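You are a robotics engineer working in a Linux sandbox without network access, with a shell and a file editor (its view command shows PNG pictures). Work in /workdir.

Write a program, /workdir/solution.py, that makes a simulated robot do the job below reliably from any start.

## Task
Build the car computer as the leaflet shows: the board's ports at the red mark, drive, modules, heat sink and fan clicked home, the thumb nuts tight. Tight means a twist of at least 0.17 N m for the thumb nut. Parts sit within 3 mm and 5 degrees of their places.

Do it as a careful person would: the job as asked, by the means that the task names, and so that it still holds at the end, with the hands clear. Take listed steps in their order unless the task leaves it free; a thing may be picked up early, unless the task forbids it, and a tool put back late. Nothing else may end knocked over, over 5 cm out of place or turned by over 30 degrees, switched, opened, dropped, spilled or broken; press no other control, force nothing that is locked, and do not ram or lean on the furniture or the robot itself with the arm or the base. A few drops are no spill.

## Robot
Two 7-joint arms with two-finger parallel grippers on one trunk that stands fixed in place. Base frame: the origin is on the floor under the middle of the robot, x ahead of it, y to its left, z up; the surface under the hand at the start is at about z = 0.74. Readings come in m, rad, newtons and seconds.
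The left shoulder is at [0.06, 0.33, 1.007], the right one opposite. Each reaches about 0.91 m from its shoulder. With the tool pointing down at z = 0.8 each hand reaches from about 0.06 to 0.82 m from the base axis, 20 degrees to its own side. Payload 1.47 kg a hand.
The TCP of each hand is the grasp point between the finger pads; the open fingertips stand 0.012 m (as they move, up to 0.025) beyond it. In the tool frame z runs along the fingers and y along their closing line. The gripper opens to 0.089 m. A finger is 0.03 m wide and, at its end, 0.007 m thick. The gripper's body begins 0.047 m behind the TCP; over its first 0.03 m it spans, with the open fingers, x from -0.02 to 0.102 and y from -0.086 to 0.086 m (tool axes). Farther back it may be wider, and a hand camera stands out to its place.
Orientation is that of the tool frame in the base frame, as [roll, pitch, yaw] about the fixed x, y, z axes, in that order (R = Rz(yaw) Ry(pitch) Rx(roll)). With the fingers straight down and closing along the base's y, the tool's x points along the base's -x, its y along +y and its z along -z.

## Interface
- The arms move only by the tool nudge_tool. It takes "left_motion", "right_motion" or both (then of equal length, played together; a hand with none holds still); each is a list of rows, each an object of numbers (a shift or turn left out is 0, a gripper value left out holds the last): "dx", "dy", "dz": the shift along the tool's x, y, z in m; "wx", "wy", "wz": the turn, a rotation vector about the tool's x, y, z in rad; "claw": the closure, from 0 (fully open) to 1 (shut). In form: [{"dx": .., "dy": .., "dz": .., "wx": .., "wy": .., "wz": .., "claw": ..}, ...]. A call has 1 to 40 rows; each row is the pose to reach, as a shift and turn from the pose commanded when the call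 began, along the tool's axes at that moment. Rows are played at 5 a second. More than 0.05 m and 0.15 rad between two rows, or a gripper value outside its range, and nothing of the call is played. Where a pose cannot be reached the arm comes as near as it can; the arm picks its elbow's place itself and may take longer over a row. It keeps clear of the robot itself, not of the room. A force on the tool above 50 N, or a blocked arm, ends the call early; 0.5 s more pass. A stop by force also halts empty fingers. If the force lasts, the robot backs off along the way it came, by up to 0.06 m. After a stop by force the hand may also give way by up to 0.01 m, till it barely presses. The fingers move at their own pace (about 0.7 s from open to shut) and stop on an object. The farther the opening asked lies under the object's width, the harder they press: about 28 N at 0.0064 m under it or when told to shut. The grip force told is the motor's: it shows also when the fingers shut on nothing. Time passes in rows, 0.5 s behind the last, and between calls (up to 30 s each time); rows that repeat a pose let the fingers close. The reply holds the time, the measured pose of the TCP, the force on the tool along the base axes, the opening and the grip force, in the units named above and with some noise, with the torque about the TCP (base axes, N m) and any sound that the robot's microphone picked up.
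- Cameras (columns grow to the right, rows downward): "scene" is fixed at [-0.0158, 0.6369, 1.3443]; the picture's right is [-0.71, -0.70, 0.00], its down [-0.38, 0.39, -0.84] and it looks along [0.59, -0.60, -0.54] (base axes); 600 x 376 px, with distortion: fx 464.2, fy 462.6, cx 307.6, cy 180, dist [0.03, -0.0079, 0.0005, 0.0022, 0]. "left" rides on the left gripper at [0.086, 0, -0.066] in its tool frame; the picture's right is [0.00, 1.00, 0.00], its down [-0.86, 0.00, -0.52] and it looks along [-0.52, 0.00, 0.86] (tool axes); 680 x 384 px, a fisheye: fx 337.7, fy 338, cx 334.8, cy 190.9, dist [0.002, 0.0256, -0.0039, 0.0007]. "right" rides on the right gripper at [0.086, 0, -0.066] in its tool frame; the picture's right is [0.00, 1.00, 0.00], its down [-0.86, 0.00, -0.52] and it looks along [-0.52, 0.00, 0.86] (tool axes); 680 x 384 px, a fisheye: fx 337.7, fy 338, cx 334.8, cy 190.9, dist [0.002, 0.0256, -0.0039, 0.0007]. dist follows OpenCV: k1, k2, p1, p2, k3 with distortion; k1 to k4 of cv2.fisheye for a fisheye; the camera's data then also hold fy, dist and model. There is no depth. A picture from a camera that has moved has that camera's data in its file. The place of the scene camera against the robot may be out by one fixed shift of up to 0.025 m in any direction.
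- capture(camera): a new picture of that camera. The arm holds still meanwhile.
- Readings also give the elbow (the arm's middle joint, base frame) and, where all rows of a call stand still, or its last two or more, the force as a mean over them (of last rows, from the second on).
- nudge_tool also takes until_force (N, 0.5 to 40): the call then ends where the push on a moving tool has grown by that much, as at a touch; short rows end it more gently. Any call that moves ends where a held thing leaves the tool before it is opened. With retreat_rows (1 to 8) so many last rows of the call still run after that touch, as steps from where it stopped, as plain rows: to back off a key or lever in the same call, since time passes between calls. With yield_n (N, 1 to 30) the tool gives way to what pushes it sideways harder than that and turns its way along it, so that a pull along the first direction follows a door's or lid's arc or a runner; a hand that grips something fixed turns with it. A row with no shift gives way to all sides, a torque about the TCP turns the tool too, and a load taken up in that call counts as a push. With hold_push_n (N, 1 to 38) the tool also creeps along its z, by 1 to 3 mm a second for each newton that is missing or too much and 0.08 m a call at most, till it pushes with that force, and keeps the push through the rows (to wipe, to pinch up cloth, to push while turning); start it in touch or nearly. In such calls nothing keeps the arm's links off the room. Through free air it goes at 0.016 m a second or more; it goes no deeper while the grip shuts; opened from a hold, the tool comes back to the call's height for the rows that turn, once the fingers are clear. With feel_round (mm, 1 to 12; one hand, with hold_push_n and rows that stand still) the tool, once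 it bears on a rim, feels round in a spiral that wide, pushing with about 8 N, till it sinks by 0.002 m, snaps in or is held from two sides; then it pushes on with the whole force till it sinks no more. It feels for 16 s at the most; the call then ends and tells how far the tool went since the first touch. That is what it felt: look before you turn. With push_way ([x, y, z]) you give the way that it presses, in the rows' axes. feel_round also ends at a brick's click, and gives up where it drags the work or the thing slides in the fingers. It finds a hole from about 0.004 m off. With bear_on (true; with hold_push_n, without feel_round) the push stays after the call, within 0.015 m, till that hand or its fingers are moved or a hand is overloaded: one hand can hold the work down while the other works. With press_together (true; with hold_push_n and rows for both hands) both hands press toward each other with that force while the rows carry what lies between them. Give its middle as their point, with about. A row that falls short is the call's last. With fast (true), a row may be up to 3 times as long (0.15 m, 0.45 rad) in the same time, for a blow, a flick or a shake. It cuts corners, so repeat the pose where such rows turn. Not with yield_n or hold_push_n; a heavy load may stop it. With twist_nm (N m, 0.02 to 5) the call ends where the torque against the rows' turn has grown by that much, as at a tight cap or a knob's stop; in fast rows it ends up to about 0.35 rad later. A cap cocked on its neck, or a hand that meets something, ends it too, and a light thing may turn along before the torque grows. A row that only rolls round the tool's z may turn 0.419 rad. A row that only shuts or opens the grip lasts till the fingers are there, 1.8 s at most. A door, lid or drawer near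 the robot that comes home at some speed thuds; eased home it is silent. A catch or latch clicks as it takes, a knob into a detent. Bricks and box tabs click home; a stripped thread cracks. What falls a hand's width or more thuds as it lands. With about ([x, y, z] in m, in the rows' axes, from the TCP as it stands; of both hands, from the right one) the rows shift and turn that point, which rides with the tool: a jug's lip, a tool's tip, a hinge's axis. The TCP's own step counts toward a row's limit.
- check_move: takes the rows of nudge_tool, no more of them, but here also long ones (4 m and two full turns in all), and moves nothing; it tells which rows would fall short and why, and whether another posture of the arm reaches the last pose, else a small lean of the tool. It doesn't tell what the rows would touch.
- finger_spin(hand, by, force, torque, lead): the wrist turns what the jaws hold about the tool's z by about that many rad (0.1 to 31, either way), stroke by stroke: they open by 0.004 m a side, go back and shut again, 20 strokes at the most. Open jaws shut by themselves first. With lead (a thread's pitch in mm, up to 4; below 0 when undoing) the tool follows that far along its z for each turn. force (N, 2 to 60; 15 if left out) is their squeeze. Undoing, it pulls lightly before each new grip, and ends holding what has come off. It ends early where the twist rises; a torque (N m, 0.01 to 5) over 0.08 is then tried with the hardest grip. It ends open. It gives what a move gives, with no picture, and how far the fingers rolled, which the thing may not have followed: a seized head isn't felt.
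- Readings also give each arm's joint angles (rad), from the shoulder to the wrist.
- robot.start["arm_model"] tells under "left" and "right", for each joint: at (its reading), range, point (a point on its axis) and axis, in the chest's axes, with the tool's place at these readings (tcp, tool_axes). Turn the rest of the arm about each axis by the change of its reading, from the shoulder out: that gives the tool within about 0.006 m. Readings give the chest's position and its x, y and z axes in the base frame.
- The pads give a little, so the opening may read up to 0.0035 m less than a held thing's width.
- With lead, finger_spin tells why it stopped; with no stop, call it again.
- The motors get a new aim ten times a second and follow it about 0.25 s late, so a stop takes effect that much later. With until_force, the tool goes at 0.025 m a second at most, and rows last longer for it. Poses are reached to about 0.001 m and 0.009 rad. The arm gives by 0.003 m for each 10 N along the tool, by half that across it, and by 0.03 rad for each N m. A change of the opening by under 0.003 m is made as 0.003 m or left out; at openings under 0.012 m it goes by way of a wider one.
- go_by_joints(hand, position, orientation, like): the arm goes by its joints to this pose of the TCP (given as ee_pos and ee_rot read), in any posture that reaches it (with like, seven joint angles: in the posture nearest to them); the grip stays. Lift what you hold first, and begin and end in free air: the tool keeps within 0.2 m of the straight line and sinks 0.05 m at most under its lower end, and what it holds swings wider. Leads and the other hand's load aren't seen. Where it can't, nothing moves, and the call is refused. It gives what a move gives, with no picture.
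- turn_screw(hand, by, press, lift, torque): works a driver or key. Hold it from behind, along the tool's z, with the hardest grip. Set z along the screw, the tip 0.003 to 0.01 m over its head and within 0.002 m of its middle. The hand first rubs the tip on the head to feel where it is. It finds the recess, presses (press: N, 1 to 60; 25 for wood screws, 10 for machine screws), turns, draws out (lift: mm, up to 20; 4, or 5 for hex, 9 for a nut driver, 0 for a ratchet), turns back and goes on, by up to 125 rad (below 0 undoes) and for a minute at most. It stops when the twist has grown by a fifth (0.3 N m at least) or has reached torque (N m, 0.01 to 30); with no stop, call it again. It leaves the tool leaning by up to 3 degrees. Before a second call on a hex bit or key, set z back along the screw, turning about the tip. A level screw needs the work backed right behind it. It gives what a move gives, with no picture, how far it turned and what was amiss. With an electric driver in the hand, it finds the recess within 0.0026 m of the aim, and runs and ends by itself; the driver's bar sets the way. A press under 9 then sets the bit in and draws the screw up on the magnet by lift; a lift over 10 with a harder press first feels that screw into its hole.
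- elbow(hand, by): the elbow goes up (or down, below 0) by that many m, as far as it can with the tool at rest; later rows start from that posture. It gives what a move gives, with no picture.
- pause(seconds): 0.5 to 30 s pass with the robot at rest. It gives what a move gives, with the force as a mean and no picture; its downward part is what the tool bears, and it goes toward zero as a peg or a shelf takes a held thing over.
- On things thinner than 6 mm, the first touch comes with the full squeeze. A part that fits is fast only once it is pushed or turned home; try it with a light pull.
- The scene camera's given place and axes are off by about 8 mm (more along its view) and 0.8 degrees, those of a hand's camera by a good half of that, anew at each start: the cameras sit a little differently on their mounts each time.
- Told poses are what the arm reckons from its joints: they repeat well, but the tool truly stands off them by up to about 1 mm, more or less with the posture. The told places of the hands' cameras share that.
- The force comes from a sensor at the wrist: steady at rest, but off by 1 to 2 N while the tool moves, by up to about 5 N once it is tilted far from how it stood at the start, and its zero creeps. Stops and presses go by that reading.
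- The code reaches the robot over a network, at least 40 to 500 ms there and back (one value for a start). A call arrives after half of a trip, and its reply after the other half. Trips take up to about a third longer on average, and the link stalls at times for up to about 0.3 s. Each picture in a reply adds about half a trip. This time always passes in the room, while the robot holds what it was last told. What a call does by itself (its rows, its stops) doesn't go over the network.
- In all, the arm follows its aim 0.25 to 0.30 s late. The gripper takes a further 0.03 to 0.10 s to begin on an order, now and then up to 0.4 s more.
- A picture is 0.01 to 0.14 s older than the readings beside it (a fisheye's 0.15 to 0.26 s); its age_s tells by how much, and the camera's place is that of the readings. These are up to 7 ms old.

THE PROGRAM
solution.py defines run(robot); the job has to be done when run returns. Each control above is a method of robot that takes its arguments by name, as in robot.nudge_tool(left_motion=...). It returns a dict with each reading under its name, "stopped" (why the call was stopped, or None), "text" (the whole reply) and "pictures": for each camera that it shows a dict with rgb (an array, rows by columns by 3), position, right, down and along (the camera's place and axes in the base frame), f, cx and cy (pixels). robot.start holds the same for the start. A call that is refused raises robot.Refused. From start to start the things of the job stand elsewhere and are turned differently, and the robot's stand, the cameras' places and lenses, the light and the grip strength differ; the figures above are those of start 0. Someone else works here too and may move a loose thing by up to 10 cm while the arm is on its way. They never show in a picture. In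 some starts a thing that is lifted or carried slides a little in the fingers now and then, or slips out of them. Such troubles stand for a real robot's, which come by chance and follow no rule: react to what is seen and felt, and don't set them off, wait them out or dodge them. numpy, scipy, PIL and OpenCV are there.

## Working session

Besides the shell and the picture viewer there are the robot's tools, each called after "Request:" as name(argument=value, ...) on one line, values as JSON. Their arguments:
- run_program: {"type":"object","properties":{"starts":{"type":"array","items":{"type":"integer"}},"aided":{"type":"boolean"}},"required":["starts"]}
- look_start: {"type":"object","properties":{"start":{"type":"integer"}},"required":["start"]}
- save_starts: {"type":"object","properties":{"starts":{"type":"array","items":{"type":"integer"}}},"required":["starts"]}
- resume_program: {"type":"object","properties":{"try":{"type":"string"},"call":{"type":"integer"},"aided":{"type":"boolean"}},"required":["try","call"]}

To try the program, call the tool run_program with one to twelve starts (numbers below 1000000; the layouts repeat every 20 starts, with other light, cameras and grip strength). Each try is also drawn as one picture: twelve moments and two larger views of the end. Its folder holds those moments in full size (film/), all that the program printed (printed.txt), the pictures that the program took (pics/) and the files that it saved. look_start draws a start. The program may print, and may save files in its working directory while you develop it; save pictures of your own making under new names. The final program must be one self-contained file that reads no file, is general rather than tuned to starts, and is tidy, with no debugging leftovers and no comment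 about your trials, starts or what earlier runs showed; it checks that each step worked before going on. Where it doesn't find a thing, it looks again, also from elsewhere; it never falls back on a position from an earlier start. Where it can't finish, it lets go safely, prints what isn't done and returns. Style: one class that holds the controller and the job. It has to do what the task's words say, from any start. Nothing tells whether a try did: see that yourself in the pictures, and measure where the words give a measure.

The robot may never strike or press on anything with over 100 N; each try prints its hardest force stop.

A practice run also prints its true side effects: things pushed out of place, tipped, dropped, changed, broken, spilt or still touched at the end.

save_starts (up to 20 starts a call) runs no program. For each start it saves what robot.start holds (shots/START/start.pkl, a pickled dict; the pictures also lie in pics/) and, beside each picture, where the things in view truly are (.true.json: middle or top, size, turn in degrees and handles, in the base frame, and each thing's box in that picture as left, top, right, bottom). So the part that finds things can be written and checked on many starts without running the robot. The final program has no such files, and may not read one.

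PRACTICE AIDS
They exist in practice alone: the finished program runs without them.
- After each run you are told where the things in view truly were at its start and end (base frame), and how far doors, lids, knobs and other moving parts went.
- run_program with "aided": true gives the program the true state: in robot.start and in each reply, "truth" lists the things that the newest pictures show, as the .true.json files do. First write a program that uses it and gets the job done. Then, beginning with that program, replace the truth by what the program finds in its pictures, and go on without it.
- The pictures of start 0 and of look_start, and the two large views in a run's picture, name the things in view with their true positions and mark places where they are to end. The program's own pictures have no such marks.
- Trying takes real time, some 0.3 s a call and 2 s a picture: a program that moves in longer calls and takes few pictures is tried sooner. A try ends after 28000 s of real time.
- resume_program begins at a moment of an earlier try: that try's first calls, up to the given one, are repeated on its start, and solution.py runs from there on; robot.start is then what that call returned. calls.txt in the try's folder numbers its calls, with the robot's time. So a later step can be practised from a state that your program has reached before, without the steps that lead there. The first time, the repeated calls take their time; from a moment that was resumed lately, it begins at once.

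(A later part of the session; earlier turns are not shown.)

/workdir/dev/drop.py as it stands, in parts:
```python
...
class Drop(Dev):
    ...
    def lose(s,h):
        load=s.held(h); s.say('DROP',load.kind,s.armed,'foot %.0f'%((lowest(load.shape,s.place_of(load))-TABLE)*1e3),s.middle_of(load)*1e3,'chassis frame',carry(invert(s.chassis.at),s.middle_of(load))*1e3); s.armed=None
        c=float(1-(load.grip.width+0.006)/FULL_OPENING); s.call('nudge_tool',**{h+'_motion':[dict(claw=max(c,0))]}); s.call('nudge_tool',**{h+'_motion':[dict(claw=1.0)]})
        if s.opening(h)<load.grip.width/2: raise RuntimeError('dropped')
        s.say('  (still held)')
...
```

```bash
cd /workdir; cat runs/019_start75/dev.txt | cut -c1-250; for n in 60 62 64 65; do echo "#### $n"; grep -E "DROP|TROUBLE|CRASH|SKIP|TIME|=====|still held" runs/019_start$n/dev.txt | grep -v "try 0" | sed -e 's/chassis frame/cf/' -e 's/===== //' -e 's/ call [0-9]*//' | cut -c1-110; done
```

```text
[   5] TROUBLE at start there is no free way for the arm
[   9] TROUBLE at start there is no free way for the arm
[  13] TROUBLE at start there is no free way for the arm
[  17] TROUBLE at start there is no free way for the arm
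[  17] SKIP ?
[  17] END
#### 60
[ 154] DROP drive way foot 111 [636.5 105.4 856. ] cf [  1.6 -41.6 116. ]
[ 157] TROUBLE  dropped
[ 175] drive try 1
[ 221] TROUBLE  stopped (left hand): the held thing left the tool; the commanded pose is now the measured one
[ 237] drive try 2
[ 256] TROUBLE  the drive is not where it was
[ 274] drive try 3
[ 447] DROP power rise foot 77 [564.2 266.8 833.2] cf [  94.6 -189.3   93.7]
[ 449] TROUBLE  dropped
[ 469] power try 1
[ 591] DROP memory way foot 99 [606.2  98.8 854.1] cf [ 28.6 -29.4 113.2]
[ 594] TROUBLE  dropped
[ 612] memory try 1
[ 789] TROUBLE  the memory is not where it was
[ 808] memory try 2
[ 958] TROUBLE  no memory is to be seen
[ 978] memory try 3
[1139] TROUBLE  no memory is to be seen
[1139] SKIP memory
[1195] DROP sink way foot 109 [637.1 126.9 858. ] cf [  2.  -62.1 117.7]
[1198] TROUBLE  dropped
[1217] sink try 1
[1351] DROP fan way foot 109 [532.8 226.6 854.9] cf [ 121.  -144.7  113.4]
[1353] TROUBLE  dropped
[1371] fan try 1
[1514] DROP spacer rise foot 51 [528.6 -97.1 812.5] cf [ 75.1 176.1  71.8]
[1516] TROUBLE  dropped
[1544] spacer try 1
[1708] DROP spacer over foot 100 [677.7  11.1 861.1] cf [-55.3  46.8 120.8]
[1710] TROUBLE  dropped
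[1727] spacer try 1
[1991] DROP spacer over foot 100 [567.   28.9 860.9] cf [ 56.6  45.1 120.9]
[1994] TROUBLE  dropped
[2019] spacer try 1
[2172] DROP cover over foot 100 [629.4  66.4 851.7] cf [  0.1   0.1 112.8]
[2175] TROUBLE  dropped
[2202] cover try 1
[2399] TROUBLE  the cover is not where it was
[2425] cover try 2
[2454] TROUBLE  there is no way to bring the cover to its place
[2473] cover try 3
[2499] TROUBLE  the cover is not where it was
[2499] SKIP cover
#### 62
[ 123] DROP drive over foot 99 [450.6  75.  844.4] cf [ -0.1  -0.2 104.4]
[ 125] TROUBLE  dropped
[ 142] drive try 1
[ 159] TROUBLE  the drive is not where it was
[ 174] drive try 2
[ 232] TROUBLE  the drive is not where it was
[ 248] drive try 3
[ 265] TROUBLE  the drive is not where it was
[ 265] SKIP drive
[ 307] DROP board way foot 127 [473.1  94.7 877.3] cf [ 15.9 -25.6 136.8]
[ 309] TROUBLE  dropped
[ 324] board try 1
[ 474] TROUBLE  no board is to be seen
[ 494] board try 2
[ 636] TROUBLE  no board is to be seen
[ 655] board try 3
[ 798] TROUBLE  no board is to be seen
[ 798] SKIP board
#### 64
[ 147] DROP drive over foot 100 [584.9  26.1 845.3] cf [  0.   -0.3 105.3]
[ 150] TROUBLE  dropped
[ 169] drive try 1
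[ 190] TROUBLE  the drive is not where it was
[ 207] drive try 2
[ 350] TROUBLE  no drive is to be seen
[ 372] drive try 3
[ 436] TROUBLE  the drive is not where it was
[ 436] SKIP drive
[ 562] DROP power way foot 97 [607.4 139.  853.1] cf [-112.4   23.1  113. ]
[ 565] TROUBLE  dropped
[ 583] power try 1
[ 740] TROUBLE  no power is to be seen
[ 767] power try 2
[ 937] TROUBLE  no power is to be seen
[ 964] power try 3
[1125] TROUBLE  no power is to be seen
[1125] SKIP power
[1193] DROP memory over foot 100 [585.8  -9.1 855.4] cf [ 35.1   0.3 115. ]
[1196] TROUBLE  dropped
[1220] memory try 1
[1420] TROUBLE  no memory is to be seen
[1449] memory try 2
[1635] TROUBLE  no memory is to be seen
[1665] memory try 3
[1850] TROUBLE  no memory is to be seen
[1850] SKIP memory
[1920] DROP sink way foot 102 [596.  163.4 851.2] cf [-137.    12.4  110.8]
[1922] TROUBLE  dropped
[1940] sink try 1
[2153] TROUBLE  no sink is to be seen
[2188] sink try 2
[2329] DROP fan over foot 102 [588.6  43.6 847.6] cf [-17.6   3.1 106.6]
[2332] TROUBLE  dropped
[2348] fan try 1
[2652] DROP spacer over foot 99 [539.3 -28.7 860. ] cf [ 54.9 -46.4 119.8]
[2654] TROUBLE  dropped
[2672] spacer try 1
[2827] DROP spacer over foot 38 [ 569.9 -222.9  799.4] cf [249.7 -18.   59.3]
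[2830] TROUBLE  dropped
[2855] spacer try 1
[2976] DROP cover way foot 128 [640.2 -25.9 881.8] cf [ 53.8  55.2 141.8]
[2979] TROUBLE  dropped
[2997] cover try 1
[3018] TIME UP
#### 65
[ 128] DROP drive rise foot 54 [498.8 436.6 799.2] cf [350.2 104.9  59.2]
[ 130] TROUBLE  dropped
[ 146] drive try 1
[ 240] DROP board rise foot 83 [632.2 389.7 833.1] cf [331.8 -35.   92.9]
[ 242] TROUBLE  dropped
[ 256] board try 1
[ 357] DROP power over foot 100 [571.2  57.5 856.7] cf [ -6.8 -43.8 116.4]
[ 359] TROUBLE  dropped
[ 376] power try 1
[ 586] DROP memory way foot 125 [578.4 157.8 880.6] cf [ 92.9 -30.3 139.1]
[ 588] TROUBLE  dropped
[ 602] memory try 1
[ 684] TROUBLE  the memory is not where it was
[ 705] memory try 2
[ 721] TROUBLE  the memory is not where it was
[ 740] memory try 3
[ 756] TROUBLE  the memory is not where it was
[ 756] SKIP memory
[ 804] DROP sink way foot 103 [523.6 251.7 852.6] cf [173.9  42.3 112.4]
[ 807] TROUBLE  dropped
[ 823] sink try 1
[ 865] TROUBLE  the sink has slipped out of the fingers
[ 880] sink try 2
[ 901] TROUBLE  the sink is not where it was
[ 920] sink try 3
[ 939] TROUBLE  the sink is not where it was
[ 939] SKIP sink
[ 982] TROUBLE  the hand has met something on its way
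[1001] fan try 1
[1231] TROUBLE  the fan does not go in
[1249] fan try 2
[1466] TROUBLE  the fan does not go in
[1482] fan try 3
[1714] TROUBLE  the fan does not go in
[1714] SKIP fan
[1757] DROP spacer over foot 100 [561.9   8.3 861. ] cf [-56.3 -45.5 119.9]
[1759] TROUBLE  dropped
[1781] spacer try 1
[1946] DROP spacer way foot 132 [604.6   0.6 893.1] cf [-56.3 -88.6 153. ]
[1949] TROUBLE  dropped
[1971] spacer try 1
[2098] DROP spacer rise foot 59 [ 553.  -237.9  819.6] cf [-299.4  -85.4   79.3]
[2100] TROUBLE  dropped
[2117] spacer try 1
[2225] DROP cover over foot 101 [530.1  74.7 851.9] cf [  1.2  -0.1 111.9]
[2228] TROUBLE  dropped
[2248] cover try 1
[2393] TROUBLE  no cover is to be seen
[2413] cover try 2
[2549] TROUBLE  no cover is to be seen
[2570] cover try 3
[2582] TROUBLE  the cover is not where it was
[2582] SKIP cover
```

```bash
cd /workdir; for n in 68 69 71 72 73 77 78; do echo "#### $n"; grep -E "DROP|TROUBLE|CRASH|SKIP|TIME|still held" runs/019_start$n/dev.txt | grep -v "TROUBLE  dropped" | sed -e 's/chassis frame/cf/' -e 's/===== //' -e 's/ call [0-9]*//' -e 's/\[[ 0-9.-]*\] cf/cf/' -e 's/TROUBLE /  T/' | cut -c1-90; done
```

```text
#### 68
[ 156] DROP drive rise foot 64 cf [-322.7 -192.3   69.4]
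[ 375] DROP power over foot 100 cf [ -3.9 -44.5 117. ]
[ 453]   T the power has been moved
[ 731] DROP memory over foot 100 cf [ 37.7   0.1 114.3]
[ 918]   T no memory is to be seen
[1096]   T no memory is to be seen
[1275]   T no memory is to be seen
[1275] SKIP memory
[1330] DROP sink way foot 112 cf [-105.2  -40.3  120.2]
[1487] DROP fan way foot 112 cf [-75.3 -51.4 116.6]
[1692] DROP spacer rise foot 74 cf [160.7 -52.4  94.4]
[2045] DROP spacer lift foot 31 cf [388.   16.9  50.9]
[2274] DROP cover over foot 101 cf [  0.4   0.2 111.8]
[2403]   T there is no way to bring the cover to its place
[2442]   T the cover is not where it was
[2495]   T the cover is not where it was
[2495] SKIP cover
#### 69
[ 210] DROP drive lift foot 39 cf [-360.   -11.7   44.7]
[ 412] DROP power over foot 100 cf [ -5.1 -43.7 116.6]
[ 551] DROP memory over foot 100 cf [ 35.5   0.2 114.8]
[ 736]   T no memory is to be seen
[ 907]   T no memory is to be seen
[1080]   T no memory is to be seen
[1080] SKIP memory
[1130] DROP sink way foot 102 cf [-219.7   -8.9  111.3]
[1268] DROP fan rise foot 71 cf [-176.8  -44.4   75.9]
[1415] DROP spacer rise foot 92 cf [148.8 -45.8 111.3]
[1626] DROP spacer rise foot 56 cf [271.  -63.9  77.8]
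[1777] DROP spacer over foot 31 cf [ 280.7 -178.7   52.9]
[1901] DROP cover lift foot 48 cf [228.5  56.2  59.1]
[2032] DROP nut way foot 132 cf [ 126.1 -114.   140. ]
[2273] DROP nut rise foot 69 cf [ 243.3 -209.1   75. ]
[2423] DROP nut way foot 148 cf [134.8  16.1 155.5]
[2511]   T the fingers have missed the nut
[2595]   T the fingers have missed the nut
#### 71
[ 152] DROP drive way foot 113 cf [199.1 -70.4 117.8]
[ 307]   T no drive is to be seen
[ 477]   T no drive is to be seen
[ 636]   T no drive is to be seen
[ 636] SKIP drive
[ 688] DROP board way foot 120 cf [ 238.1 -136.7  143.3]
[ 847] DROP power way foot 106 cf [ 97.6 -38.  124.2]
[1072] DROP memory way foot 99 cf [179.2 -74.5 113.2]
[1222] DROP sink lift foot 38 cf [293.5  41.9  46.1]
[1365] DROP fan way foot 115 cf [ 60.9  10.7 119.7]
[1416]   T the fan is not where it was
[1584] DROP spacer over foot 100 cf [-56.2 -45.7 120.6]
[1732] DROP spacer lift foot 39 cf [-167.5  170.7   59.7]
[1882] DROP spacer rise foot 71 cf [-192.1  193.3   91. ]
[2023] DROP spacer rise foot 79 cf [-201.7  314.1   99. ]
[2057]   T there is no free way for the arm
[2084]   T there is no free way for the arm
[2113]   T there is no free way for the arm
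[2113] SKIP spacer
[2156] DROP cover rise foot 83 cf [-194.7   73.8   93.5]
[2455] DROP nut lift foot 39 cf [-236.9  204.4   45.3]
#### 72
[ 147] DROP drive way foot 112 cf [  8.4  95.1 116.9]
[ 343] DROP power way foot 101 cf [ 10.1  41.3 117.6]
[ 485] DROP memory way foot 124 cf [ 49.3  31.7 138.9]
[ 652]   T no memory is to be seen
[ 816]   T no memory is to be seen
[ 980]   T no memory is to be seen
[ 980] SKIP memory
[1026] DROP sink rise foot 49 cf [-71.3 239.8  58.3]
[1092]   T the sink has slipped out of the fingers
[1162]   T the sink has slipped out of the fingers
[1300] DROP fan over foot 103 cf [-18.    2.7 107.7]
[1479]   T no fan is to be seen
[1643]   T no fan is to be seen
[1795]   T no fan is to be seen
[1795] SKIP fan
[1973] DROP spacer lift foot 39 cf [  55.3 -261.    60.3]
[2124] DROP spacer way foot 91 cf [ 127.7 -252.   113.1]
[2466]   T there is no way to bring the spacer to its place
[2810]   T there is no way to bring the spacer to its place
[3001] TIME UP
#### 73
[ 140] DROP drive rise foot 80 cf [  -9.  -346.5   84.5]
[ 256] DROP board way foot 128 cf [-45.5 -68.9 136.7]
[ 412] DROP power over foot 100 cf [ -4.8 -44.5 116.5]
[ 604] DROP memory way foot 125 cf [ -4.4 -28.3 139.7]
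[ 766]   T no memory is to be seen
[ 923]   T no memory is to be seen
[1084]   T no memory is to be seen
[1084] SKIP memory
[1129] DROP sink way foot 106 cf [-25.9 -50.7 115. ]
[1220]   T something is in the sink's way
[1264]   T something is in the sink's way
[1382]   T something is in the sink's way
[1382] SKIP sink
[1447] DROP fan over foot 102 cf [-18.1   2.6 107.1]
[1614]   T no fan is to be seen
[1765]   T no fan is to be seen
[1923]   T no fan is to be seen
[1923] SKIP fan
[2042] DROP spacer over foot 100 cf [-56.1  45.4 120.5]
[2179] DROP spacer rise foot 70 cf [ 47.2 273.8  90.8]
[2320] DROP spacer way foot 119 cf [ 54.2 125.  140.3]
[2507] DROP cover way foot 130 cf [-17.6  36.7 141. ]
[2701]   T no cover is to be seen
[2751]   T the cover is not where it was
[2797]   T the cover is not where it was
[2797] SKIP cover
#### 77
[ 163] DROP drive rise foot 78 cf [   1.5 -353.1   83.5]
[ 296] DROP board rise foot 54 cf [-145.6 -346.5   77.4]
[ 449] DROP power way foot 97 cf [ -17.6 -129.7  113.7]
[ 580]   T there is no free way for the arm
[ 793] DROP memory lift foot 37 cf [ -98.  -194.7   50. ]
[1040] DROP sink way foot 131 cf [ -19.  -216.2  138.8]
[1184] DROP fan lift foot 38 cf [  53.6 -185.4   42.5]
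[1448] DROP spacer over foot 100 cf [-56.   44.8 121.2]
[1776] DROP cover way foot 130 cf [-10.7  14.7 141.3]
[1958]   T the camera can't be brought to a place
[1978]   T the camera can't be brought to a place
[2000]   T the camera can't be brought to a place
[2000] SKIP cover
#### 78
[ 137] DROP drive way foot 111 cf [-324.6  -64.4  116. ]
[ 241] DROP board lift foot 34 cf [-360.4   58.9   57.5]
[ 363] DROP power over foot 100 cf [ -3.6 -44.  116.5]
[ 474] DROP memory rise foot 85 cf [-185.8   17.    99.7]
[ 697]   T the sink has slipped out of the fingers
[ 810] DROP fan rise foot 72 cf [-188.3 -135.1   76.5]
[1118] DROP spacer way foot 122 cf [100.3 -59.2 143.3]
[1248] DROP spacer over foot 101 cf [ 56.4  45.7 122.2]
[1378] DROP cover over foot 100 cf [  0.8   0.1 111. ]
[1564]   T the cover is not where it was
[1724]   T no cover is to be seen
[1820]   T the cover is not where it was
[1820] SKIP cover
```

```bash
cd /workdir; cat src/e_find.py
```

```text
# ---------------------------------------------------------------- finding things by their colours

# A colour is a set of bounds: weights on lightness, redness and blueness against the table's wood, and the least sum.
COOL, WARM, PALE, DEEP, LIGHT, DARK = (0, -1, 1), (0, 1, -1), (0, 1, 1), (0, -1, -1), (0.5, 0, 0), (-0.5, 0, 0)
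COLOURS = dict(
    red=[((0, 1, 0.5), 0.33)], green=[(DEEP, 0.18), (COOL, 0.1)], yellow=[(DEEP, 0.2), (WARM, 0.3)],
    blue=[(COOL, 0.75), ((0, 0, 1), 0.42)], grey=[(COOL, 0.28), (WARM, -0.75), (PALE, -0.12)],
    glass=[(COOL, 0.12), (WARM, -0.42), (PALE, -0.12), (DARK, 0.0), (LIGHT, -0.45)],
    white=[(COOL, 0.15), (WARM, -0.6), (PALE, -0.12), (LIGHT, -0.25)], black=[(DARK, 0.35), (COOL, 0.05)],
    ivory=[(COOL, 0.08), (WARM, -0.6), (PALE, -0.12), (LIGHT, -0.35)],
    metal=[(COOL, 0.12), (WARM, -0.7), (PALE, -0.15)], chip=[(DARK, 0.42)],
    brown=[(WARM, -0.15), (COOL, -0.4), (DARK, 0.1), ((0, 2, 2), 0.06)],
    bare=[(WARM, -0.15), ((0, -2, -2), -0.06), (LIGHT, -0.35)],
    wood=[(WARM, -0.15), (COOL, -0.5), (PALE, -0.17), (DEEP, -0.27)])
KEY_COLOUR = dict(chassis="grey", drive="blue", board="green", power="yellow", memory="green", sink="black",
                  fan="blue", spacer="red", cover="glass", nut="yellow")
SIMILAR = dict(black=["black", "chip", "dull"], yellow=["yellow", "gold"], glass=["glass", "grey"])
ON_SIDE = [spin(x=np.pi / 2), spin(x=-np.pi / 2)]
RESTS = dict(power=ON_SIDE, memory=[spin(y=np.pi / 2)], spacer=ON_SIDE[:1], nut=[ON_SIDE[0], spin(x=0.8), spin(x=np.pi)],
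             fan=ON_SIDE[:1], sink=ON_SIDE[:1] + [spin(y=np.pi / 2)])
ROUND = ("spacer", "nut")
MODULES = ("power", "memory")
TABLE = 0.74
CELL = 0.004


def tones(view):
    logs = np.log(cv2.GaussianBlur(view.image, (0, 0), 0.8) + 8)
    return np.dstack([logs[..., 1], logs[..., 0] - logs[..., 1], logs[..., 2] - logs[..., 1]])


def learn_wood(view):
    """Note how the bare table looks to this camera."""
    tone = tones(view)[::4, ::4].reshape(-1, 3)
    tone = tone[(np.abs(tone[:, 1] - 0.23) < 0.12) & (np.abs(tone[:, 2] + 0.35) < 0.15)]
    if len(tone) > 2000 or not view.eye.wood:
        view.eye.wood.append(np.median(tone[tone[:, 0] >= np.percentile(tone[:, 0], 60)], axis=0))


def colour_maps(view, colours, blockers):
    """How well each pixel shows each colour; a last layer tells where the view is free."""
    tone = tones(view) - np.median(view.eye.wood, axis=0).astype(np.float32)
    layers = [np.min([np.clip((tone @ np.float32(w) - least) / 0.16 + 0.5, 0, 1) for w, least in COLOURS[c]], axis=0)
              for c in colours]
    rows, columns = tone.shape[:2]
    pixels = np.stack(np.meshgrid(np.arange(2, columns, 4), np.arange(2, rows, 4)), -1)
    camera = camera_of(view)
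    rays = to_rays(view, pixels.reshape(-1, 2)) @ camera[:3, :3].T
    covered = hidden([(gripper_shape(view.opening), view.tool), *blockers], camera[:3, 3], camera[:3, 3] + 2 * rays)
    free = cv2.resize(cv2.erode((~covered).reshape(pixels.shape[:2]).astype(np.float32), None), (columns, rows))
    free[[0, -1]] = free[:, [0, -1]] = 0
    return np.dstack([layer * free for layer in layers] + [free])


@functools.lru_cache(maxsize=None)
def probes(kind):
    """Points on a thing's faces with their normals, colours and weights."""
    shape, random, found = SHAPES[kind], np.random.default_rng(1), {}
    for colour, is_round, low, high in zip(shape.colours, shape.round, shape.low, shape.high):
        half = (high - low) / 2
        areas = np.prod(half) / half
        axis = random.choice(3, 300, p=areas / areas.sum())
        normals = np.eye(3)[axis] * random.choice([-1, 1], (300, 1))
        points = np.where(normals != 0, normals, random.uniform(-0.92, 0.92, (300, 3)))
        if is_round:
            normals[axis < 2] = points[axis < 2] = unit(points[axis < 2] * [1, 1, 0])
            points[axis < 2, 2] = random.uniform(-0.92, 0.92, np.sum(axis < 2))
        keep = np.hypot(*points.T[:2]) < (1.01 if is_round else 2)
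        points = (low + high) / 2 + points * half
        keep &= clearance(shape, points + 0.6 * MM * normals) > 0.59 * MM
        keep &= (normals[:, 2] > -0.5) | (kind in RESTS)
        if colour in COLOURS:
            found.setdefault(colour, []).extend(np.c_[points, normals][keep])
    share = {colour: 60 if colour == KEY_COLOUR[kind] else 24 for colour in found}
    rows = np.vstack([random.permutation(found[colour])[:share[colour]] for colour in found])
    layer = np.concatenate([[k] * min(share[colour], len(found[colour])) for k, colour in enumerate(found)])
    return SimpleNamespace(points=rows[:, :3], normals=rows[:, 3:], layer=layer, colours=[*found, "wood"])


def lowest(shape, places):
    """Height of the shape's lowest point in each pose."""
    slope, half = places[..., 2, None, :3], (shape.high - shape.low) / 2
    flat = np.where(shape.round, np.hypot(slope[..., 0], slope[..., 1]) * half[:, 0],
                    np.sum(np.abs(slope[..., :2]) * half[:, :2], -1))
    depth = np.sum(slope * (shape.low + half), -1) - flat - np.abs(slope[..., 2]) * half[:, 2]
    return places[..., 2, 3] + depth.min(-1)


def colour_score(kind, places, views, maps, detail=1.0):
    """For each pose, how well the pictures show the thing's colours there, and its ground around it."""
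    shape, probe = SHAPES[kind], probes(kind)
    turns, origins = places[:, :3, :3].transpose(0, 2, 1), places[:, None, :3, 3]
    angles = (np.arange(24) + 0.5) * np.pi / 12
    ring = np.c_[np.cos(angles), np.sin(angles), 0 * angles]
    if kind in RESTS:
        ring = shape.middle[None] @ turns + origins + ring * (shape.radius + 6 * MM)
        ring[..., 2] = lowest(shape, places)[:, None]
    else:
        half = shape.half + 10 * MM
        ring = (shape.middle * [1, 1, 0] + half * ring / np.abs(ring).max(1, keepdims=True)) @ turns + origins
    points = np.concatenate([probe.points @ turns + origins, ring], 1).astype(np.float32)
    normals = np.concatenate([probe.normals @ turns, np.broadcast_to(UP, ring.shape)], 1)
    layer = np.r_[probe.layer, [len(probe.colours) - 1] * 24]
    shown = seen = 0
    for view, layers in zip(views, maps):
        facing = np.clip(3 * np.sum(normals * unit(camera_of(view)[:3, 3] - points), -1), 0, 1)
        column, row = np.clip(np.rint(project(view, points)), 0, np.array(layers.shape[1::-1]) - 1).astype(int).T
        shown, seen = shown + facing * layers[row.T, column.T, layer], seen + facing * layers[row.T, column.T, -1]
    groups = np.eye(len(probe.colours))[layer]
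    share = shown @ groups / (seen @ groups + 0.15 * groups.sum(0))
    key = probe.colours.index(KEY_COLOUR[kind])
    weights = np.full(len(probe.colours), detail)
    weights[[key, -1]] = 2, 1.5
    return (np.exp(np.log(share + 0.15) @ weights / weights.sum()) - 0.15) * np.minimum(1, 4 * share[:, key])


def jiggle(places, pivot, scale, random):
    """Copies of the poses, shifted and turned at random about a point of the thing."""
    steps = random.normal(size=(len(places), 6)) * scale
    moved = places.copy()
    moved[:, :3, :3] = Rotation.from_rotvec(steps[:, 3:]).as_matrix() @ places[:, :3, :3]
    moved[:, :3, 3] += steps[:, :3] + (places - moved)[:, :3, :3] @ pivot
    return moved


def propose(kind, views, maps, region):
    """Likely poses of a thing, the best first, with its middle and its foot between the region's two corners."""
    shape, probe, random = SHAPES[kind], probes(kind), np.random.default_rng(len(views))
    key, pivot, size = probe.colours.index(KEY_COLOUR[kind]), shape.middle, 2 * shape.radius
    rests, (low, high), loose = np.array([np.eye(4)] * 2 + RESTS.get(kind, [])), region, kind != "chassis"

    def score(places, detail):
        spots = np.c_[(places[:, :3, :3] @ pivot + places[:, :3, 3])[:, :2], lowest(shape, places)]
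        outside = np.abs(np.clip(spots, low - 0.002, high + 0.002) - spots).sum(1)
        return colour_score(kind, places, views, maps, detail) - 20 * outside

    seeds = []
    for view, layers in zip(views, maps):
        pixels = np.argwhere(layers[..., key] > 0.6)[:, ::-1]
        spots = on_level(view, pixels, (low[2] + high[2]) / 2)[:, :2]
        border = size / 2 + high[2] - low[2]
        keep = np.all((spots > low[:2] - border) & (spots < high[:2] + border), 1)
        if keep.sum() > 3:
            _, cell, crowd = np.unique(spots[keep] // size @ [1, 1000], return_inverse=True, return_counts=True)
            odds, count = 1 / np.maximum(crowd[cell], 20), 6000 // len(views)
            places = jiggle(rests[random.integers(len(rests), size=count)], pivot, [0, 0, 0, 0, 0, 100], random)
            places[:, 2, 3] += random.uniform(low[2], high[2], count) - lowest(shape, places)
            anchors = np.einsum("nij,nj->ni", places[:, :3, :3], random.choice(probe.points[probe.layer == key], count))
            chosen = random.choice(pixels[keep], count, p=odds / odds.sum())
            places[:, :3, 3] = on_level(view, chosen, places[:, 2, 3] + anchors[:, 2]) - anchors
            seeds.append(places)
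    if not seeds:
        return []
    places = np.concatenate(seeds)
    scores = score(places, 0.3)
    scale = np.array([0.1 * size, 0.1 * size, 0.004 * loose, 0.12 * loose, 0.12 * loose, 0.25])
    for shrink, count in zip((1, 0.7, 0.5, 0.4, 0.3, 0.2, 0.15, 0.1), (24, 24, 16, 16, 12, 12, 12, 12)):
        best = places[distinct(places, scores, pivot, 0.3 * size, count)]
        brood = jiggle(np.repeat(best, 50, axis=0), pivot, scale * shrink, random)
        places = np.concatenate([brood] + [best @ spin(z=k * np.pi / 2) for k in range(4)])
        scores = score(places, 1.3 - shrink)
    best = distinct(places, scores, pivot, 0.3 * size, 8)
    return [places[k] for k in best if scores[k] > max(0.15, 0.6 * scores.max())]


def distinct(places, scores, pivot, apart, count):
    """Indices of the best poses; of those near one another only a few, and only if they are turned differently."""
    middles, scores, chosen = places[:, :3, :3] @ pivot + places[:, :3, 3], scores.copy(), []
    for _ in range(count):
        k = int(np.argmax(scores))
        close = np.linalg.norm(middles - middles[k], axis=1) < apart
        alike = np.sum(places[:, :3, :3] * places[k, :3, :3], (1, 2)) > 2.5
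        scores[close] -= 0.12
        scores[close & alike] = -np.inf
        chosen.append(k)
    return chosen


def at_rest(kind, place, rests):
    """The poses near this one in which a thing lies on the table, a mat or its rails in one of the given ways."""
    ups, up = [rest[2, :3] for rest in rests], place[2, :3]
    if kind in ROUND:
        ups = [np.r_[unit(up[:2] + 1e-6) * np.hypot(*other[:2]), other[2]] for other in ups]
    middle = carry(place, SHAPES[kind].middle)
    place = shift(*middle) @ swing(place[:3, :3] @ max(ups, key=up.dot), UP) @ shift(*-middle) @ place
    foot = lowest(SHAPES[kind], place) - TABLE
    return [shift(z=height - foot) @ place for height in (0, 0.008, 0.017) if abs(height - foot) < 0.0115]


def on_table(place):
    return shift(*place[:2, 3], TABLE) @ spin(z=heading(place))


def is_borne(kind, place, ground):
    """Whether a thing in this pose stands on something, and not in it."""
    points = carry(place, SHAPES[kind].points)
    if np.mean(distance_from(ground, points + 0.003 * UP) < 0) > 0.05:
        return False
    return points[:, 2].min() < TABLE + 0.002 or gap([(SHAPES[kind], shift(z=-0.0015) @ place)], ground, MM) < 0


def fit_level(kind, place, views, blockers, reaches):
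    """Fit a thing that can only slide and turn on the level."""
    axes = place[2, :3] ** 2
    spread = np.r_[0.0006 * axes + 0.01 * (1 - axes), 0.2 * axes + 0.004 * (1 - axes)]
    return fit(SHAPES[kind], place, views, spread, reaches, blockers)


def measure(kind, place, views, blockers, reaches=(6, 4, 3, 2, 2)):
    """Fit a loose thing; it is taken to be at rest on a level, unless the pictures say otherwise."""
    free = fit(SHAPES[kind], place, views, [0.01, 0.01, 0.01, 0.2, 0.2, 0.2], reaches, blockers)
    starts = at_rest(kind, free.pose, [np.eye(4), *RESTS.get(kind, [])])
    if tilt(free.pose) > 0.1:
        starts += at_rest(kind, place, [np.eye(4)])
    starts = [start for start in starts if is_borne(kind, start, blockers)]
    free.match *= 0.93
    return max([free] + [fit_level(kind, start, views, blockers, reaches) for start in starts], key=lambda r: r.match)


def look_alikes(kind, others):
    """Those pieces of the other things that have about the same colour as this kind."""
    pieces = []
    for shape, place in others:
        same = np.isin(shape.colours, SIMILAR.get(KEY_COLOUR[kind], KEY_COLOUR[kind]))
        if same.any():
            piece = dict(vars(shape), low=shape.low[same] - MM, high=shape.high[same] + MM, round=shape.round[same])
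            pieces.append((SimpleNamespace(**piece), place))
    return pieces


def detect(kind, views, region, others, ground, hints, on_top):
    """The ways in which the views may show a thing of this kind among the others, or on top of them, the best first."""
    colours = probes(kind).colours
    maps = [colour_maps(view, colours, look_alikes(kind, others) if on_top else others) for view in views]
    for layers in maps if on_top else ():
        layers[..., -2] = layers[..., -1] - layers[..., colours.index(KEY_COLOUR[kind])]

    def rate(place):
        result = measure(kind, place, views, others + ground, (8, 6, 4, 3, 2, 2))
        result.score = result.match * np.sqrt(max(colour_score(kind, result.pose[None], views, maps)[0], 0))
        return result

    results = sorted(map(rate, [*hints, *propose(kind, views, maps, region)]), key=lambda result: -result.score)
    if kind in MODULES:
        lengthwise = np.eye(3)[SHAPES[kind].half.argmax()]
        results += [rate(result.pose @ shift(*step * MM * lengthwise)) for result in results[:2] for step in (-15, -7, 7, 15)]
    return sorted(results, key=lambda result: -result.score)


def from_above(views, colours, points):
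    """How well the views show each of the colours at a grid of points; zero where none of them sees it."""
    seen = sum(sample(colour_maps(view, colours, []), project(view, points)) for view in views)
    return np.moveaxis(seen[..., :-1] / (seen[..., -1:] + 0.1), -1, 0)


def level_grid(middle, reach, height):
    steps = np.arange(-reach, reach + CELL / 2, CELL)
    return np.dstack(np.broadcast_arrays(middle[0] + steps[:, None], middle[1] + steps, height))


def find_patch(views, colour, size, middle):
    """The pose of a rectangle of this colour and size on the bare table, near the middle and facing the robot."""
    points = level_grid(middle, 0.4, TABLE + 0.007)
    inside, outside = from_above(views, [colour, "bare"], points)
    cells = np.rint(np.array(size[::-1]) / CELL / 2).astype(int) * 2 + 1
    found, count = [], len(points)
    for yaw in np.arange(-24, 25, 1.5):
        turn = cv2.getRotationMatrix2D((count // 2, count // 2), -yaw, 1)
        turned = cv2.warpAffine(inside - outside, turn, (count, count))
        small, large = (cv2.boxFilter(turned, -1, (cells + more).tolist(), normalize=False) for more in (0, 12))
        near = (2 * small - large)[count // 4:-count // 4, count // 4:-count // 4]
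        row, column = np.array(np.unravel_index(near.argmax(), near.shape)) + count // 4 - count // 2
        found.append((near.max(), shift(*middle[:2], TABLE) @ spin(z=np.radians(yaw)) @ shift(row * CELL, column * CELL)))
    return max(found, key=lambda entry: entry[0])[1]


def find_corner(views, middle):
    """The table's near right corner, where its bare wood ends at the floor and at the wall."""
    points = level_grid(middle, 0.7, TABLE)
    bare, = from_above(views, ["bare"], points)
    corner = []
    for axis, first, last, breadth in ((0, -0.4, -0.12, 0.35), (1, -0.68, -0.42, 0.15)):
        along, across = np.moveaxis(points[..., axis] - middle[axis], axis, 0)[:, 0], np.abs(points[..., 1 - axis] - middle[1 - axis])
        profile = np.mean(bare, axis=1 - axis, where=across < breadth)
        rise = np.convolve(profile, [1] * 4 + [0] + [-1] * 4, "same") * (along > first) * (along < last)
        corner.append(middle[axis] + along[rise.argmax()])
    return corner
```

```bash
cd /workdir; ls runs; grep -l "held thing left" runs/*/dev.txt runs/*/printed.txt 2>/dev/null; for f in runs/01[1-4]_*/dev.txt; do grep -H -B3 "held thing left" $f | cut -c1-200; done | head -80
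```

```text
002_start0
003_start0
004_start5
005_start9
006_start1
006_start10
006_start13
006_start3
007_start5
008_start5
009_start5
010_start20
010_start21
010_start22
010_start23
010_start24
010_start26
010_start27
010_start28
010_start29
010_start30
010_start32
010_start34
011_start25
011_start27
011_start29
012_start27
013_start27
014_start41
014_start43
014_start45
014_start46
014_start47
014_start49
014_start50
014_start53
014_start54
014_start55
014_start56
014_start59
016_start45
017_start53
018_start53
019_start60
019_start62
019_start64
019_start65
019_start68
019_start69
019_start71
019_start72
019_start73
019_start75
019_start77
019_start78
runs/014_start41/dev.txt
runs/014_start46/dev.txt
runs/014_start47/dev.txt
runs/014_start53/dev.txt
runs/014_start54/dev.txt
runs/019_start60/dev.txt
runs/019_start65/dev.txt
runs/019_start72/dev.txt
runs/019_start78/dev.txt
runs/014_start41/dev.txt-[ 228]   find power 0.52(0.65)[563 222 766]<[-1  0  2] y-0 t0/0> | rest [0.15]
runs/014_start41/dev.txt-[ 228] take power left c0.1 w10 d15 slant 0/0 open 24/24 v29
runs/014_start41/dev.txt-[ 248]   last 0.78/74 [ 0.  -0.   0.1 -0.3  0.   0.5] <[-1  0  2] y0 t0/0> w 10.0
runs/014_start41/dev.txt:[ 254]     ! 158 go_by_joints stopped (left hand): the held thing left the tool; the commanded pose is now the measured one
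runs/014_start41/dev.txt:[ 254] TROUBLE  stopped (left hand): the held thing left the tool; the commanded pose is now the measured one
runs/014_start46/dev.txt-[ 456]   find sink 0.64(0.77)[601 340 758]<[0 0 1] y0 t0/0> | rest [0.21, 0.16]
runs/014_start46/dev.txt-[ 456] take sink left c0.0 w46 d12 slant 0/0 open 60/60 v43
runs/014_start46/dev.txt-[ 472]   last 0.75/178 [ 0.2  0.4  0.2 -0.2  0.1  0. ] <[0 0 1] y0 t0/0> w 46.1
runs/014_start46/dev.txt:[ 474]     ! 257 nudge_tool stopped in row 4 (left hand): the held thing left the tool; the commanded pose is now the measured one
runs/014_start47/dev.txt-[ 195]   find board 0.55(0.68)[657 419 764]<[0 0 1] y1 t10/10> | rest []
runs/014_start47/dev.txt-[ 195] take board left c0.4 w18 d10 slant 10/0 open 32/32 v23
runs/014_start47/dev.txt-[ 211]   last 0.76/702 [ 0.  -0.3  0.5 -0.1 -0.  -0.1] <[0 0 1] y1 t10/10> w 17.8
runs/014_start47/dev.txt:[ 215]     ! 108 nudge_tool stopped in row 3 (left hand): the held thing left the tool; the commanded pose is now the measured one
runs/014_start53/dev.txt-[ 297]   find memory 0.40(0.55)[588 213 762]<[-1  0 -1] y0 t0/0> | rest [0.31, 0.3]
runs/014_start53/dev.txt-[ 297] take memory left c0.0 w4 d15 slant 0/0 open 18/18 v34
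runs/014_start53/dev.txt-[ 317]   last 0.62/108 [-0.2 -0.3 -0.2 -0.   0.2 -0.2] <[-1  0 -1] y0 t0/0> w 3.6
runs/014_start53/dev.txt:[ 320]     ! 191 nudge_tool stopped in row 3 (left hand): the held thing left the tool; the commanded pose is now the measured one
runs/014_start54/dev.txt-[1172]   last 0.80/60 [ 1.3 -0.2  0.5 -0.2  0.   0. ] <[-1  0  2] t90/90> w 12.8
runs/014_start54/dev.txt-[1174] put [ 545.7 -155.3  748. ] t0
runs/014_start54/dev.txt-[1185] TROUBLE  the spacer has slipped out of the fingers
runs/014_start54/dev.txt:[1186]     ! 597 nudge_tool stopped in row 1 (right hand): the held thing left the tool; the commanded pose is now the measured one
--
runs/014_start54/dev.txt-[2264]   find nut 0.86(0.95)[ 446 -275  748]<[0 0 1] t0/0> | rest [0.11]
runs/014_start54/dev.txt-[2264] take nut right c0.6 w25 d11 slant 0/0 open 39/39 v140
runs/014_start54/dev.txt-[2288]   last 0.80/54 [ 0.6  0.1 -0.2  0.1 -0.1  0. ] <[0 0 1] t0/0> w 24.8
runs/014_start54/dev.txt:[2294]     ! 965 go_by_joints heard: thud | stopped (right hand): the held thing left the tool; the commanded pose is now the measured one
runs/014_start54/dev.txt:[2294] TROUBLE  stopped (right hand): the held thing left the tool; the commanded pose is now the measured one
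```

```bash
cd /workdir; cat dev/replay.py; cat dev/dims.py | head -60; ls runs/019_start75 runs/019_start75/pics; cat runs/019_start75/calls.txt | cut -c1-300 | head -20
```

```text
# offline: rebuild a Builder from a logged view and run parts of the job on the fake robot
exec(open('dev/dims.py').read()); exec(open('dev/fake.py').read())
exec(open('dev/log.py').read().replace("open('dev.txt','w')","sys.stdout").replace("'log.pkl'","'/tmp/log.pkl'"))
REAL=_fit,_detect
def blind():
    global _fit,_detect,fins_along_y
    def _fit(shape,place,*a,**k): return SimpleNamespace(pose=place,match=0.8,count=100)
    def _detect(kind,views,region,others,ground,hints=(),top=0): return [SimpleNamespace(pose=h,match=.8,score=.8) for h in hints[:1]]
    def fins_along_y(p,v): return p
W=[0]
class F2(Fake):
    def set(s,h,T,q): super().set(h,T,q); s.r['text']=''; s.r['clock']+=1; return s.r
    def nudge_tool(s,**k):
        import io,contextlib
        with contextlib.redirect_stdout(io.StringIO()): super().nudge_tool(**k)
        h='left' if 'left_motion' in k else 'right'
        if k[h+'_motion'][0].get('claw')==1: s.r[h+'_gripper_width']=W[0]
        if k.get('hold_push_n',0)>20: s.r['text']='heard: snap'
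        return s.r
    def go_by_joints(s,hand,position,orientation,like):
        q0=np.array(s.r[hand+'_joint angles']); q1=np.array(like); P=np.array([forward(s.arms[hand],q)[0][:3,3] for q in np.linspace(q0,q1,41)])
        d=P[-1]-P[0]; t=np.clip((P-P[0])@d/(d@d+1e-12),0,1); dev=np.linalg.norm(P-P[0]-t[:,None]*d,axis=1).max(); sag=min(P[0,2],P[-1,2])-P[:,2].min()
        if sag>0.02 or dev>0.1 or VERB: print('   GO',hand,'sag %.0f dev %.0f'%(sag*1e3,dev*1e3),q0,q1,P[0]*1e3,P[-1]*1e3)
        return s.set(hand,pose(position,Rotation.from_euler('xyz',orientation).as_matrix()),like)
    def finger_spin(s,**k): s.r=dict(s.r,stopped='the torque'); return s.r
    def elbow(s,**k): return s.r
VERB=False
class S(Dev):
    def take(s,p,v): W[0]=p.grip.width; super().take(p,v)
    def chassis_places(s,*a): return []
def revive(d,i,cls=S):
    L=pickle.load(open(d+'/log.pkl','rb')); n=int(d.split('start')[1])%20; f=F2(n); s=cls(Spy(f)); s.things=[]; s.views=[]
    for h in HANDS:
        s.eyes[h]=L['eyes'][h]; s.state=f.set(h,PARKING[h],posture(s.arms[h],PARKING[h]))
    v=L['views'][i]; T=[s.add(k,p) for k,p,h in v['things']]; s.room,s.chassis=T[:2]; s.mats=T[2:4]
    s.state=f.set(v['hand'],v['tool'],posture(s.arms[v['hand']],v['tool'])); f.r[v['hand']+'_gripper_width']=v['opening']
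    for t,(k,p,h) in zip(T,v['things']):
        if h in HANDS: t.holder=h; t.at=invert(v['tool'])@t.at; t.grip=SimpleNamespace(width=v['opening'],at=t.at)
        elif h: s.put(t,p,next(o for o in T if o.kind==h))
    return s
def step(s,k,f=0):
    kind,onto,seat,rim=STEPS[k]; s.mount(kind,next(t for t in s.things if t.kind==onto),shift(*np.array(seat)*MM),rim*MM,f)
import sys,pickle,time
exec(''.join(open(f'src/{f}.py').read() for f in ('a_head','b_shapes','c_parts','c2_hand','d_sight','e_find','e2_grips','f1_move','f2_see','f3_plan','f4_job')))
np.set_printoptions(precision=2,suppress=True,linewidth=170)
NOM=pose([0.0864,0,-0.0664],[-0.426,-0.426,1.5284])
def mkview(pic,tool,eye,opening=0.089):
    v=make_view(pic,tool,eye,opening); v.rgb=pic['rgb']; return v
def load5():
    L=pickle.load(open('runs/004_start5/log.pkl','rb')); C=pickle.load(open('dev/corr5.pkl','rb')); V=[]
    for l,c in zip(L,C):
        p=l['pic']; u,_,v=np.linalg.svd(np.c_[p['right'],p['down'],p['along']]); cam=pose(p['position'],u@v)@pose(c[:3],c[3:])
        r=l['read']; h=l['hand']; tool=pose(r[h+'_ee_pos'],Rotation.from_euler('xyz',r[h+'_ee_rot']).as_matrix())
        w=mkview(p,tool,SimpleNamespace(mount=invert(tool)@cam),r[h+'_gripper_width']); w.tag=l['tag']; w.hand=h; V.append(w)
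    return V
def fmask(v):
    w=v.opening*500; t=tip_length(v.opening)*1e3
    return make_shape(both_ways(box(None,-18,18,w-2,w+16,t-50,t+2)+box(None,-18,18,w-8,w+50,t-90,t-36)))
def edges_of(shape,T,v,R,extra=(),mask=True):
    e=visible_edges(shape,T,v,([(fmask(v),v.tool)] if mask else [])+list(extra)); e.off,e.w=match_edges(shape,e,v,R); e.uv=e.pixels; return e
def fitdims(solids,T,Vs,freeze=(),iters=10,flat=True,extra=(),sd0=0.001,ties=(),fixz=False,vs=1,Rs=(6,5,4,4,3,3,3,2,2,2,2,2,2,2)):
    solids=[(c,r,l.copy(),h.copy()) for c,r,l,h in solids]; s0=np.array([np.r_[l,h] for _,_,l,h in solids])
    for it in range(iters):
        sh=make_shape(solids,1.5); R=Rs[it]; A=[];b=[];ws=[]; n=len(solids); M=[]
        for vi,v in enumerate(Vs):
            m=edges_of(sh,T,v,R,extra); M.append(m); G=m.slope; J=np.zeros((len(G),6+6*n+6*len(Vs))); J[:,:3]=G; J[:,3:6]=np.cross(m.points,G); J[:,6+6*n+6*vi:12+6*n+6*vi]=J[:,:6]
            own=m.owner; lo,hi=sh.low[own],sh.high[own]; f=(m.points-lo)/np.maximum(hi-lo,1e-6)
            for k in range(3):
                J[np.arange(len(own)),6+6*own+k]=G[:,k]*(1-f[:,k]); J[np.arange(len(own)),9+6*own+k]=G[:,k]*f[:,k]
            A.append(J);b.append(m.off);ws.append(m.w)
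        A=np.vstack(A);b=np.concatenate(b);w0=np.concatenate(ws); x=np.zeros(A.shape[1]); cur=np.array([np.r_[l,h] for _,_,l,h in solids])
        sd=np.full((n,6),sd0 if it>=2 else 1e-6)
        for i,k in freeze: sd[i,k]=1e-7
        pri=np.r_[1e-2,1e-2,1e-7 if fixz else 1e-2,[1e-6 if flat else 1]*2,1,sd.ravel(),np.tile([1e-4*vs]*3+[3e-4]*3,len(Vs))]; mu=np.r_[np.zeros(6),(s0-cur).ravel(),np.zeros(6*len(Vs))]
        for _ in range(4):
            w=w0/(1+((A@x-b)/(R*0.25))**2); H=A.T@(A*w[:,None])+np.diag(1/pri**2); 
            for i,(c,r,l,h) in enumerate(solids):
                cs=[]
                if r: e=np.zeros(len(x)); e[6+6*i+np.array([0,3,1,4])]=[-1,1,1,-1]; cs.append(e)
                if h[2]-l[2]<1e-4: e=np.zeros(len(x)); e[6+6*i+np.array([2,5])]=[-1,1]; cs.append(e)
                for e in cs: H+=np.outer(e,e)*1e14
            for (i,k),(j,l),s in ties:
                e=np.zeros(len(x)); e[6+6*i+k]=1; e[6+6*j+l]=-s; H+=np.outer(e,e)*1e14
            x=np.linalg.solve(H,A.T@(w*b)+mu/pri**2)
        T=T@pose(x[:3],x[3:6]); cur=cur+x[6:6+6*n].reshape(n,6); solids=[(c,r,q[:3],q[3:]) for (c,r,_,_),q in zip(solids,cur)]
    print('pose',T[:3,3]*1e3,np.degrees(heading(T)).round(2),'tilt',np.degrees(tilt(T)).round(2),'rms',np.sqrt(np.average((A@x-b)**2,weights=w)).round(2))
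    se=np.sqrt(np.diag(np.linalg.inv(H)))[6:6+6*n].reshape(n,6)
    for (c,r,l,h),e in zip(solids,se):
        v=np.c_[l,h].ravel()*1e3; e=np.c_[e[:3],e[3:]].ravel()
        print('  ',c,'rod' if r else 'box',' '.join(f'{a:.1f}'+('?' if q>4e-4 else '') for a,q in zip(v,e)))
    return T,solids,M
def overlay(v,m,size=(600,420),zmax=7):
    c=(m.uv.min(0)+m.uv.max(0))/2; z=min(min(np.array(size)/(np.ptp(m.uv,axis=0)+16)),zmax); A=np.array([[-z,0,size[0]/2+z*c[0]],[0,-z,size[1]/2+z*c[1]]])
    im=cv2.warpAffine((255*(np.clip(v.image[...,::-1],0,255)/255.)**0.7).astype(np.uint8),A,size,flags=cv2.INTER_CUBIC)
    for p,o,w in zip(m.uv,m.off,m.w):
        q=A@np.r_[p,1]; cv2.circle(im,(int(q[0]*16),int(q[1]*16)),12,(255,255,0) if abs(o)<0.8 and w>0.2 else (255,0,255),-1,cv2.LINE_AA,4)
    return im
def grid(ims,cols,f='pics/m.png'):
    while len(ims)%cols: ims.append(np.zeros_like(ims[0]))
    cv2.imwrite(f,np.vstack([np.hstack(ims[i:i+cols]) for i in range(0,len(ims),cols)]))
def crop(v,P,r,size=(400,300)):
    c=project(v,np.array(P)); d=np.linalg.norm(camera_of(v)[:3,3]-P); z=size[0]/(2*r/d*338)
runs/019_start75:
calls.txt
dev.txt
film
film.png
log.pkl
pics
printed.txt
solution.py

runs/019_start75/pics:
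000_left.json
000_left.png
000_right.json
000_right.png
000_scene.json
000_scene.png
002_left.json
002_left.png
004_right.json
004_right.png
009_left.json
009_left.png
011_right.json
011_right.png
015_left.json
015_left.png
017_right.json
017_right.png
021_left.json
021_left.png
023_right.json
023_right.png
1 0.9 s nudge_tool
2 1.2 s capture
3 2.4 s nudge_tool
4 2.7 s capture
5 5.0 s go_by_joints
6 6.1 s nudge_tool
7 7.1 s nudge_tool
8 7.5 s capture
9 8.7 s nudge_tool
10 8.9 s capture
11 10.3 s nudge_tool
12 11.3 s nudge_tool
13 11.7 s capture
14 12.9 s nudge_tool
15 13.2 s capture
16 14.4 s nudge_tool
17 15.4 s nudge_tool
18 15.8 s capture
19 16.9 s nudge_tool
20 17.2 s capture
```

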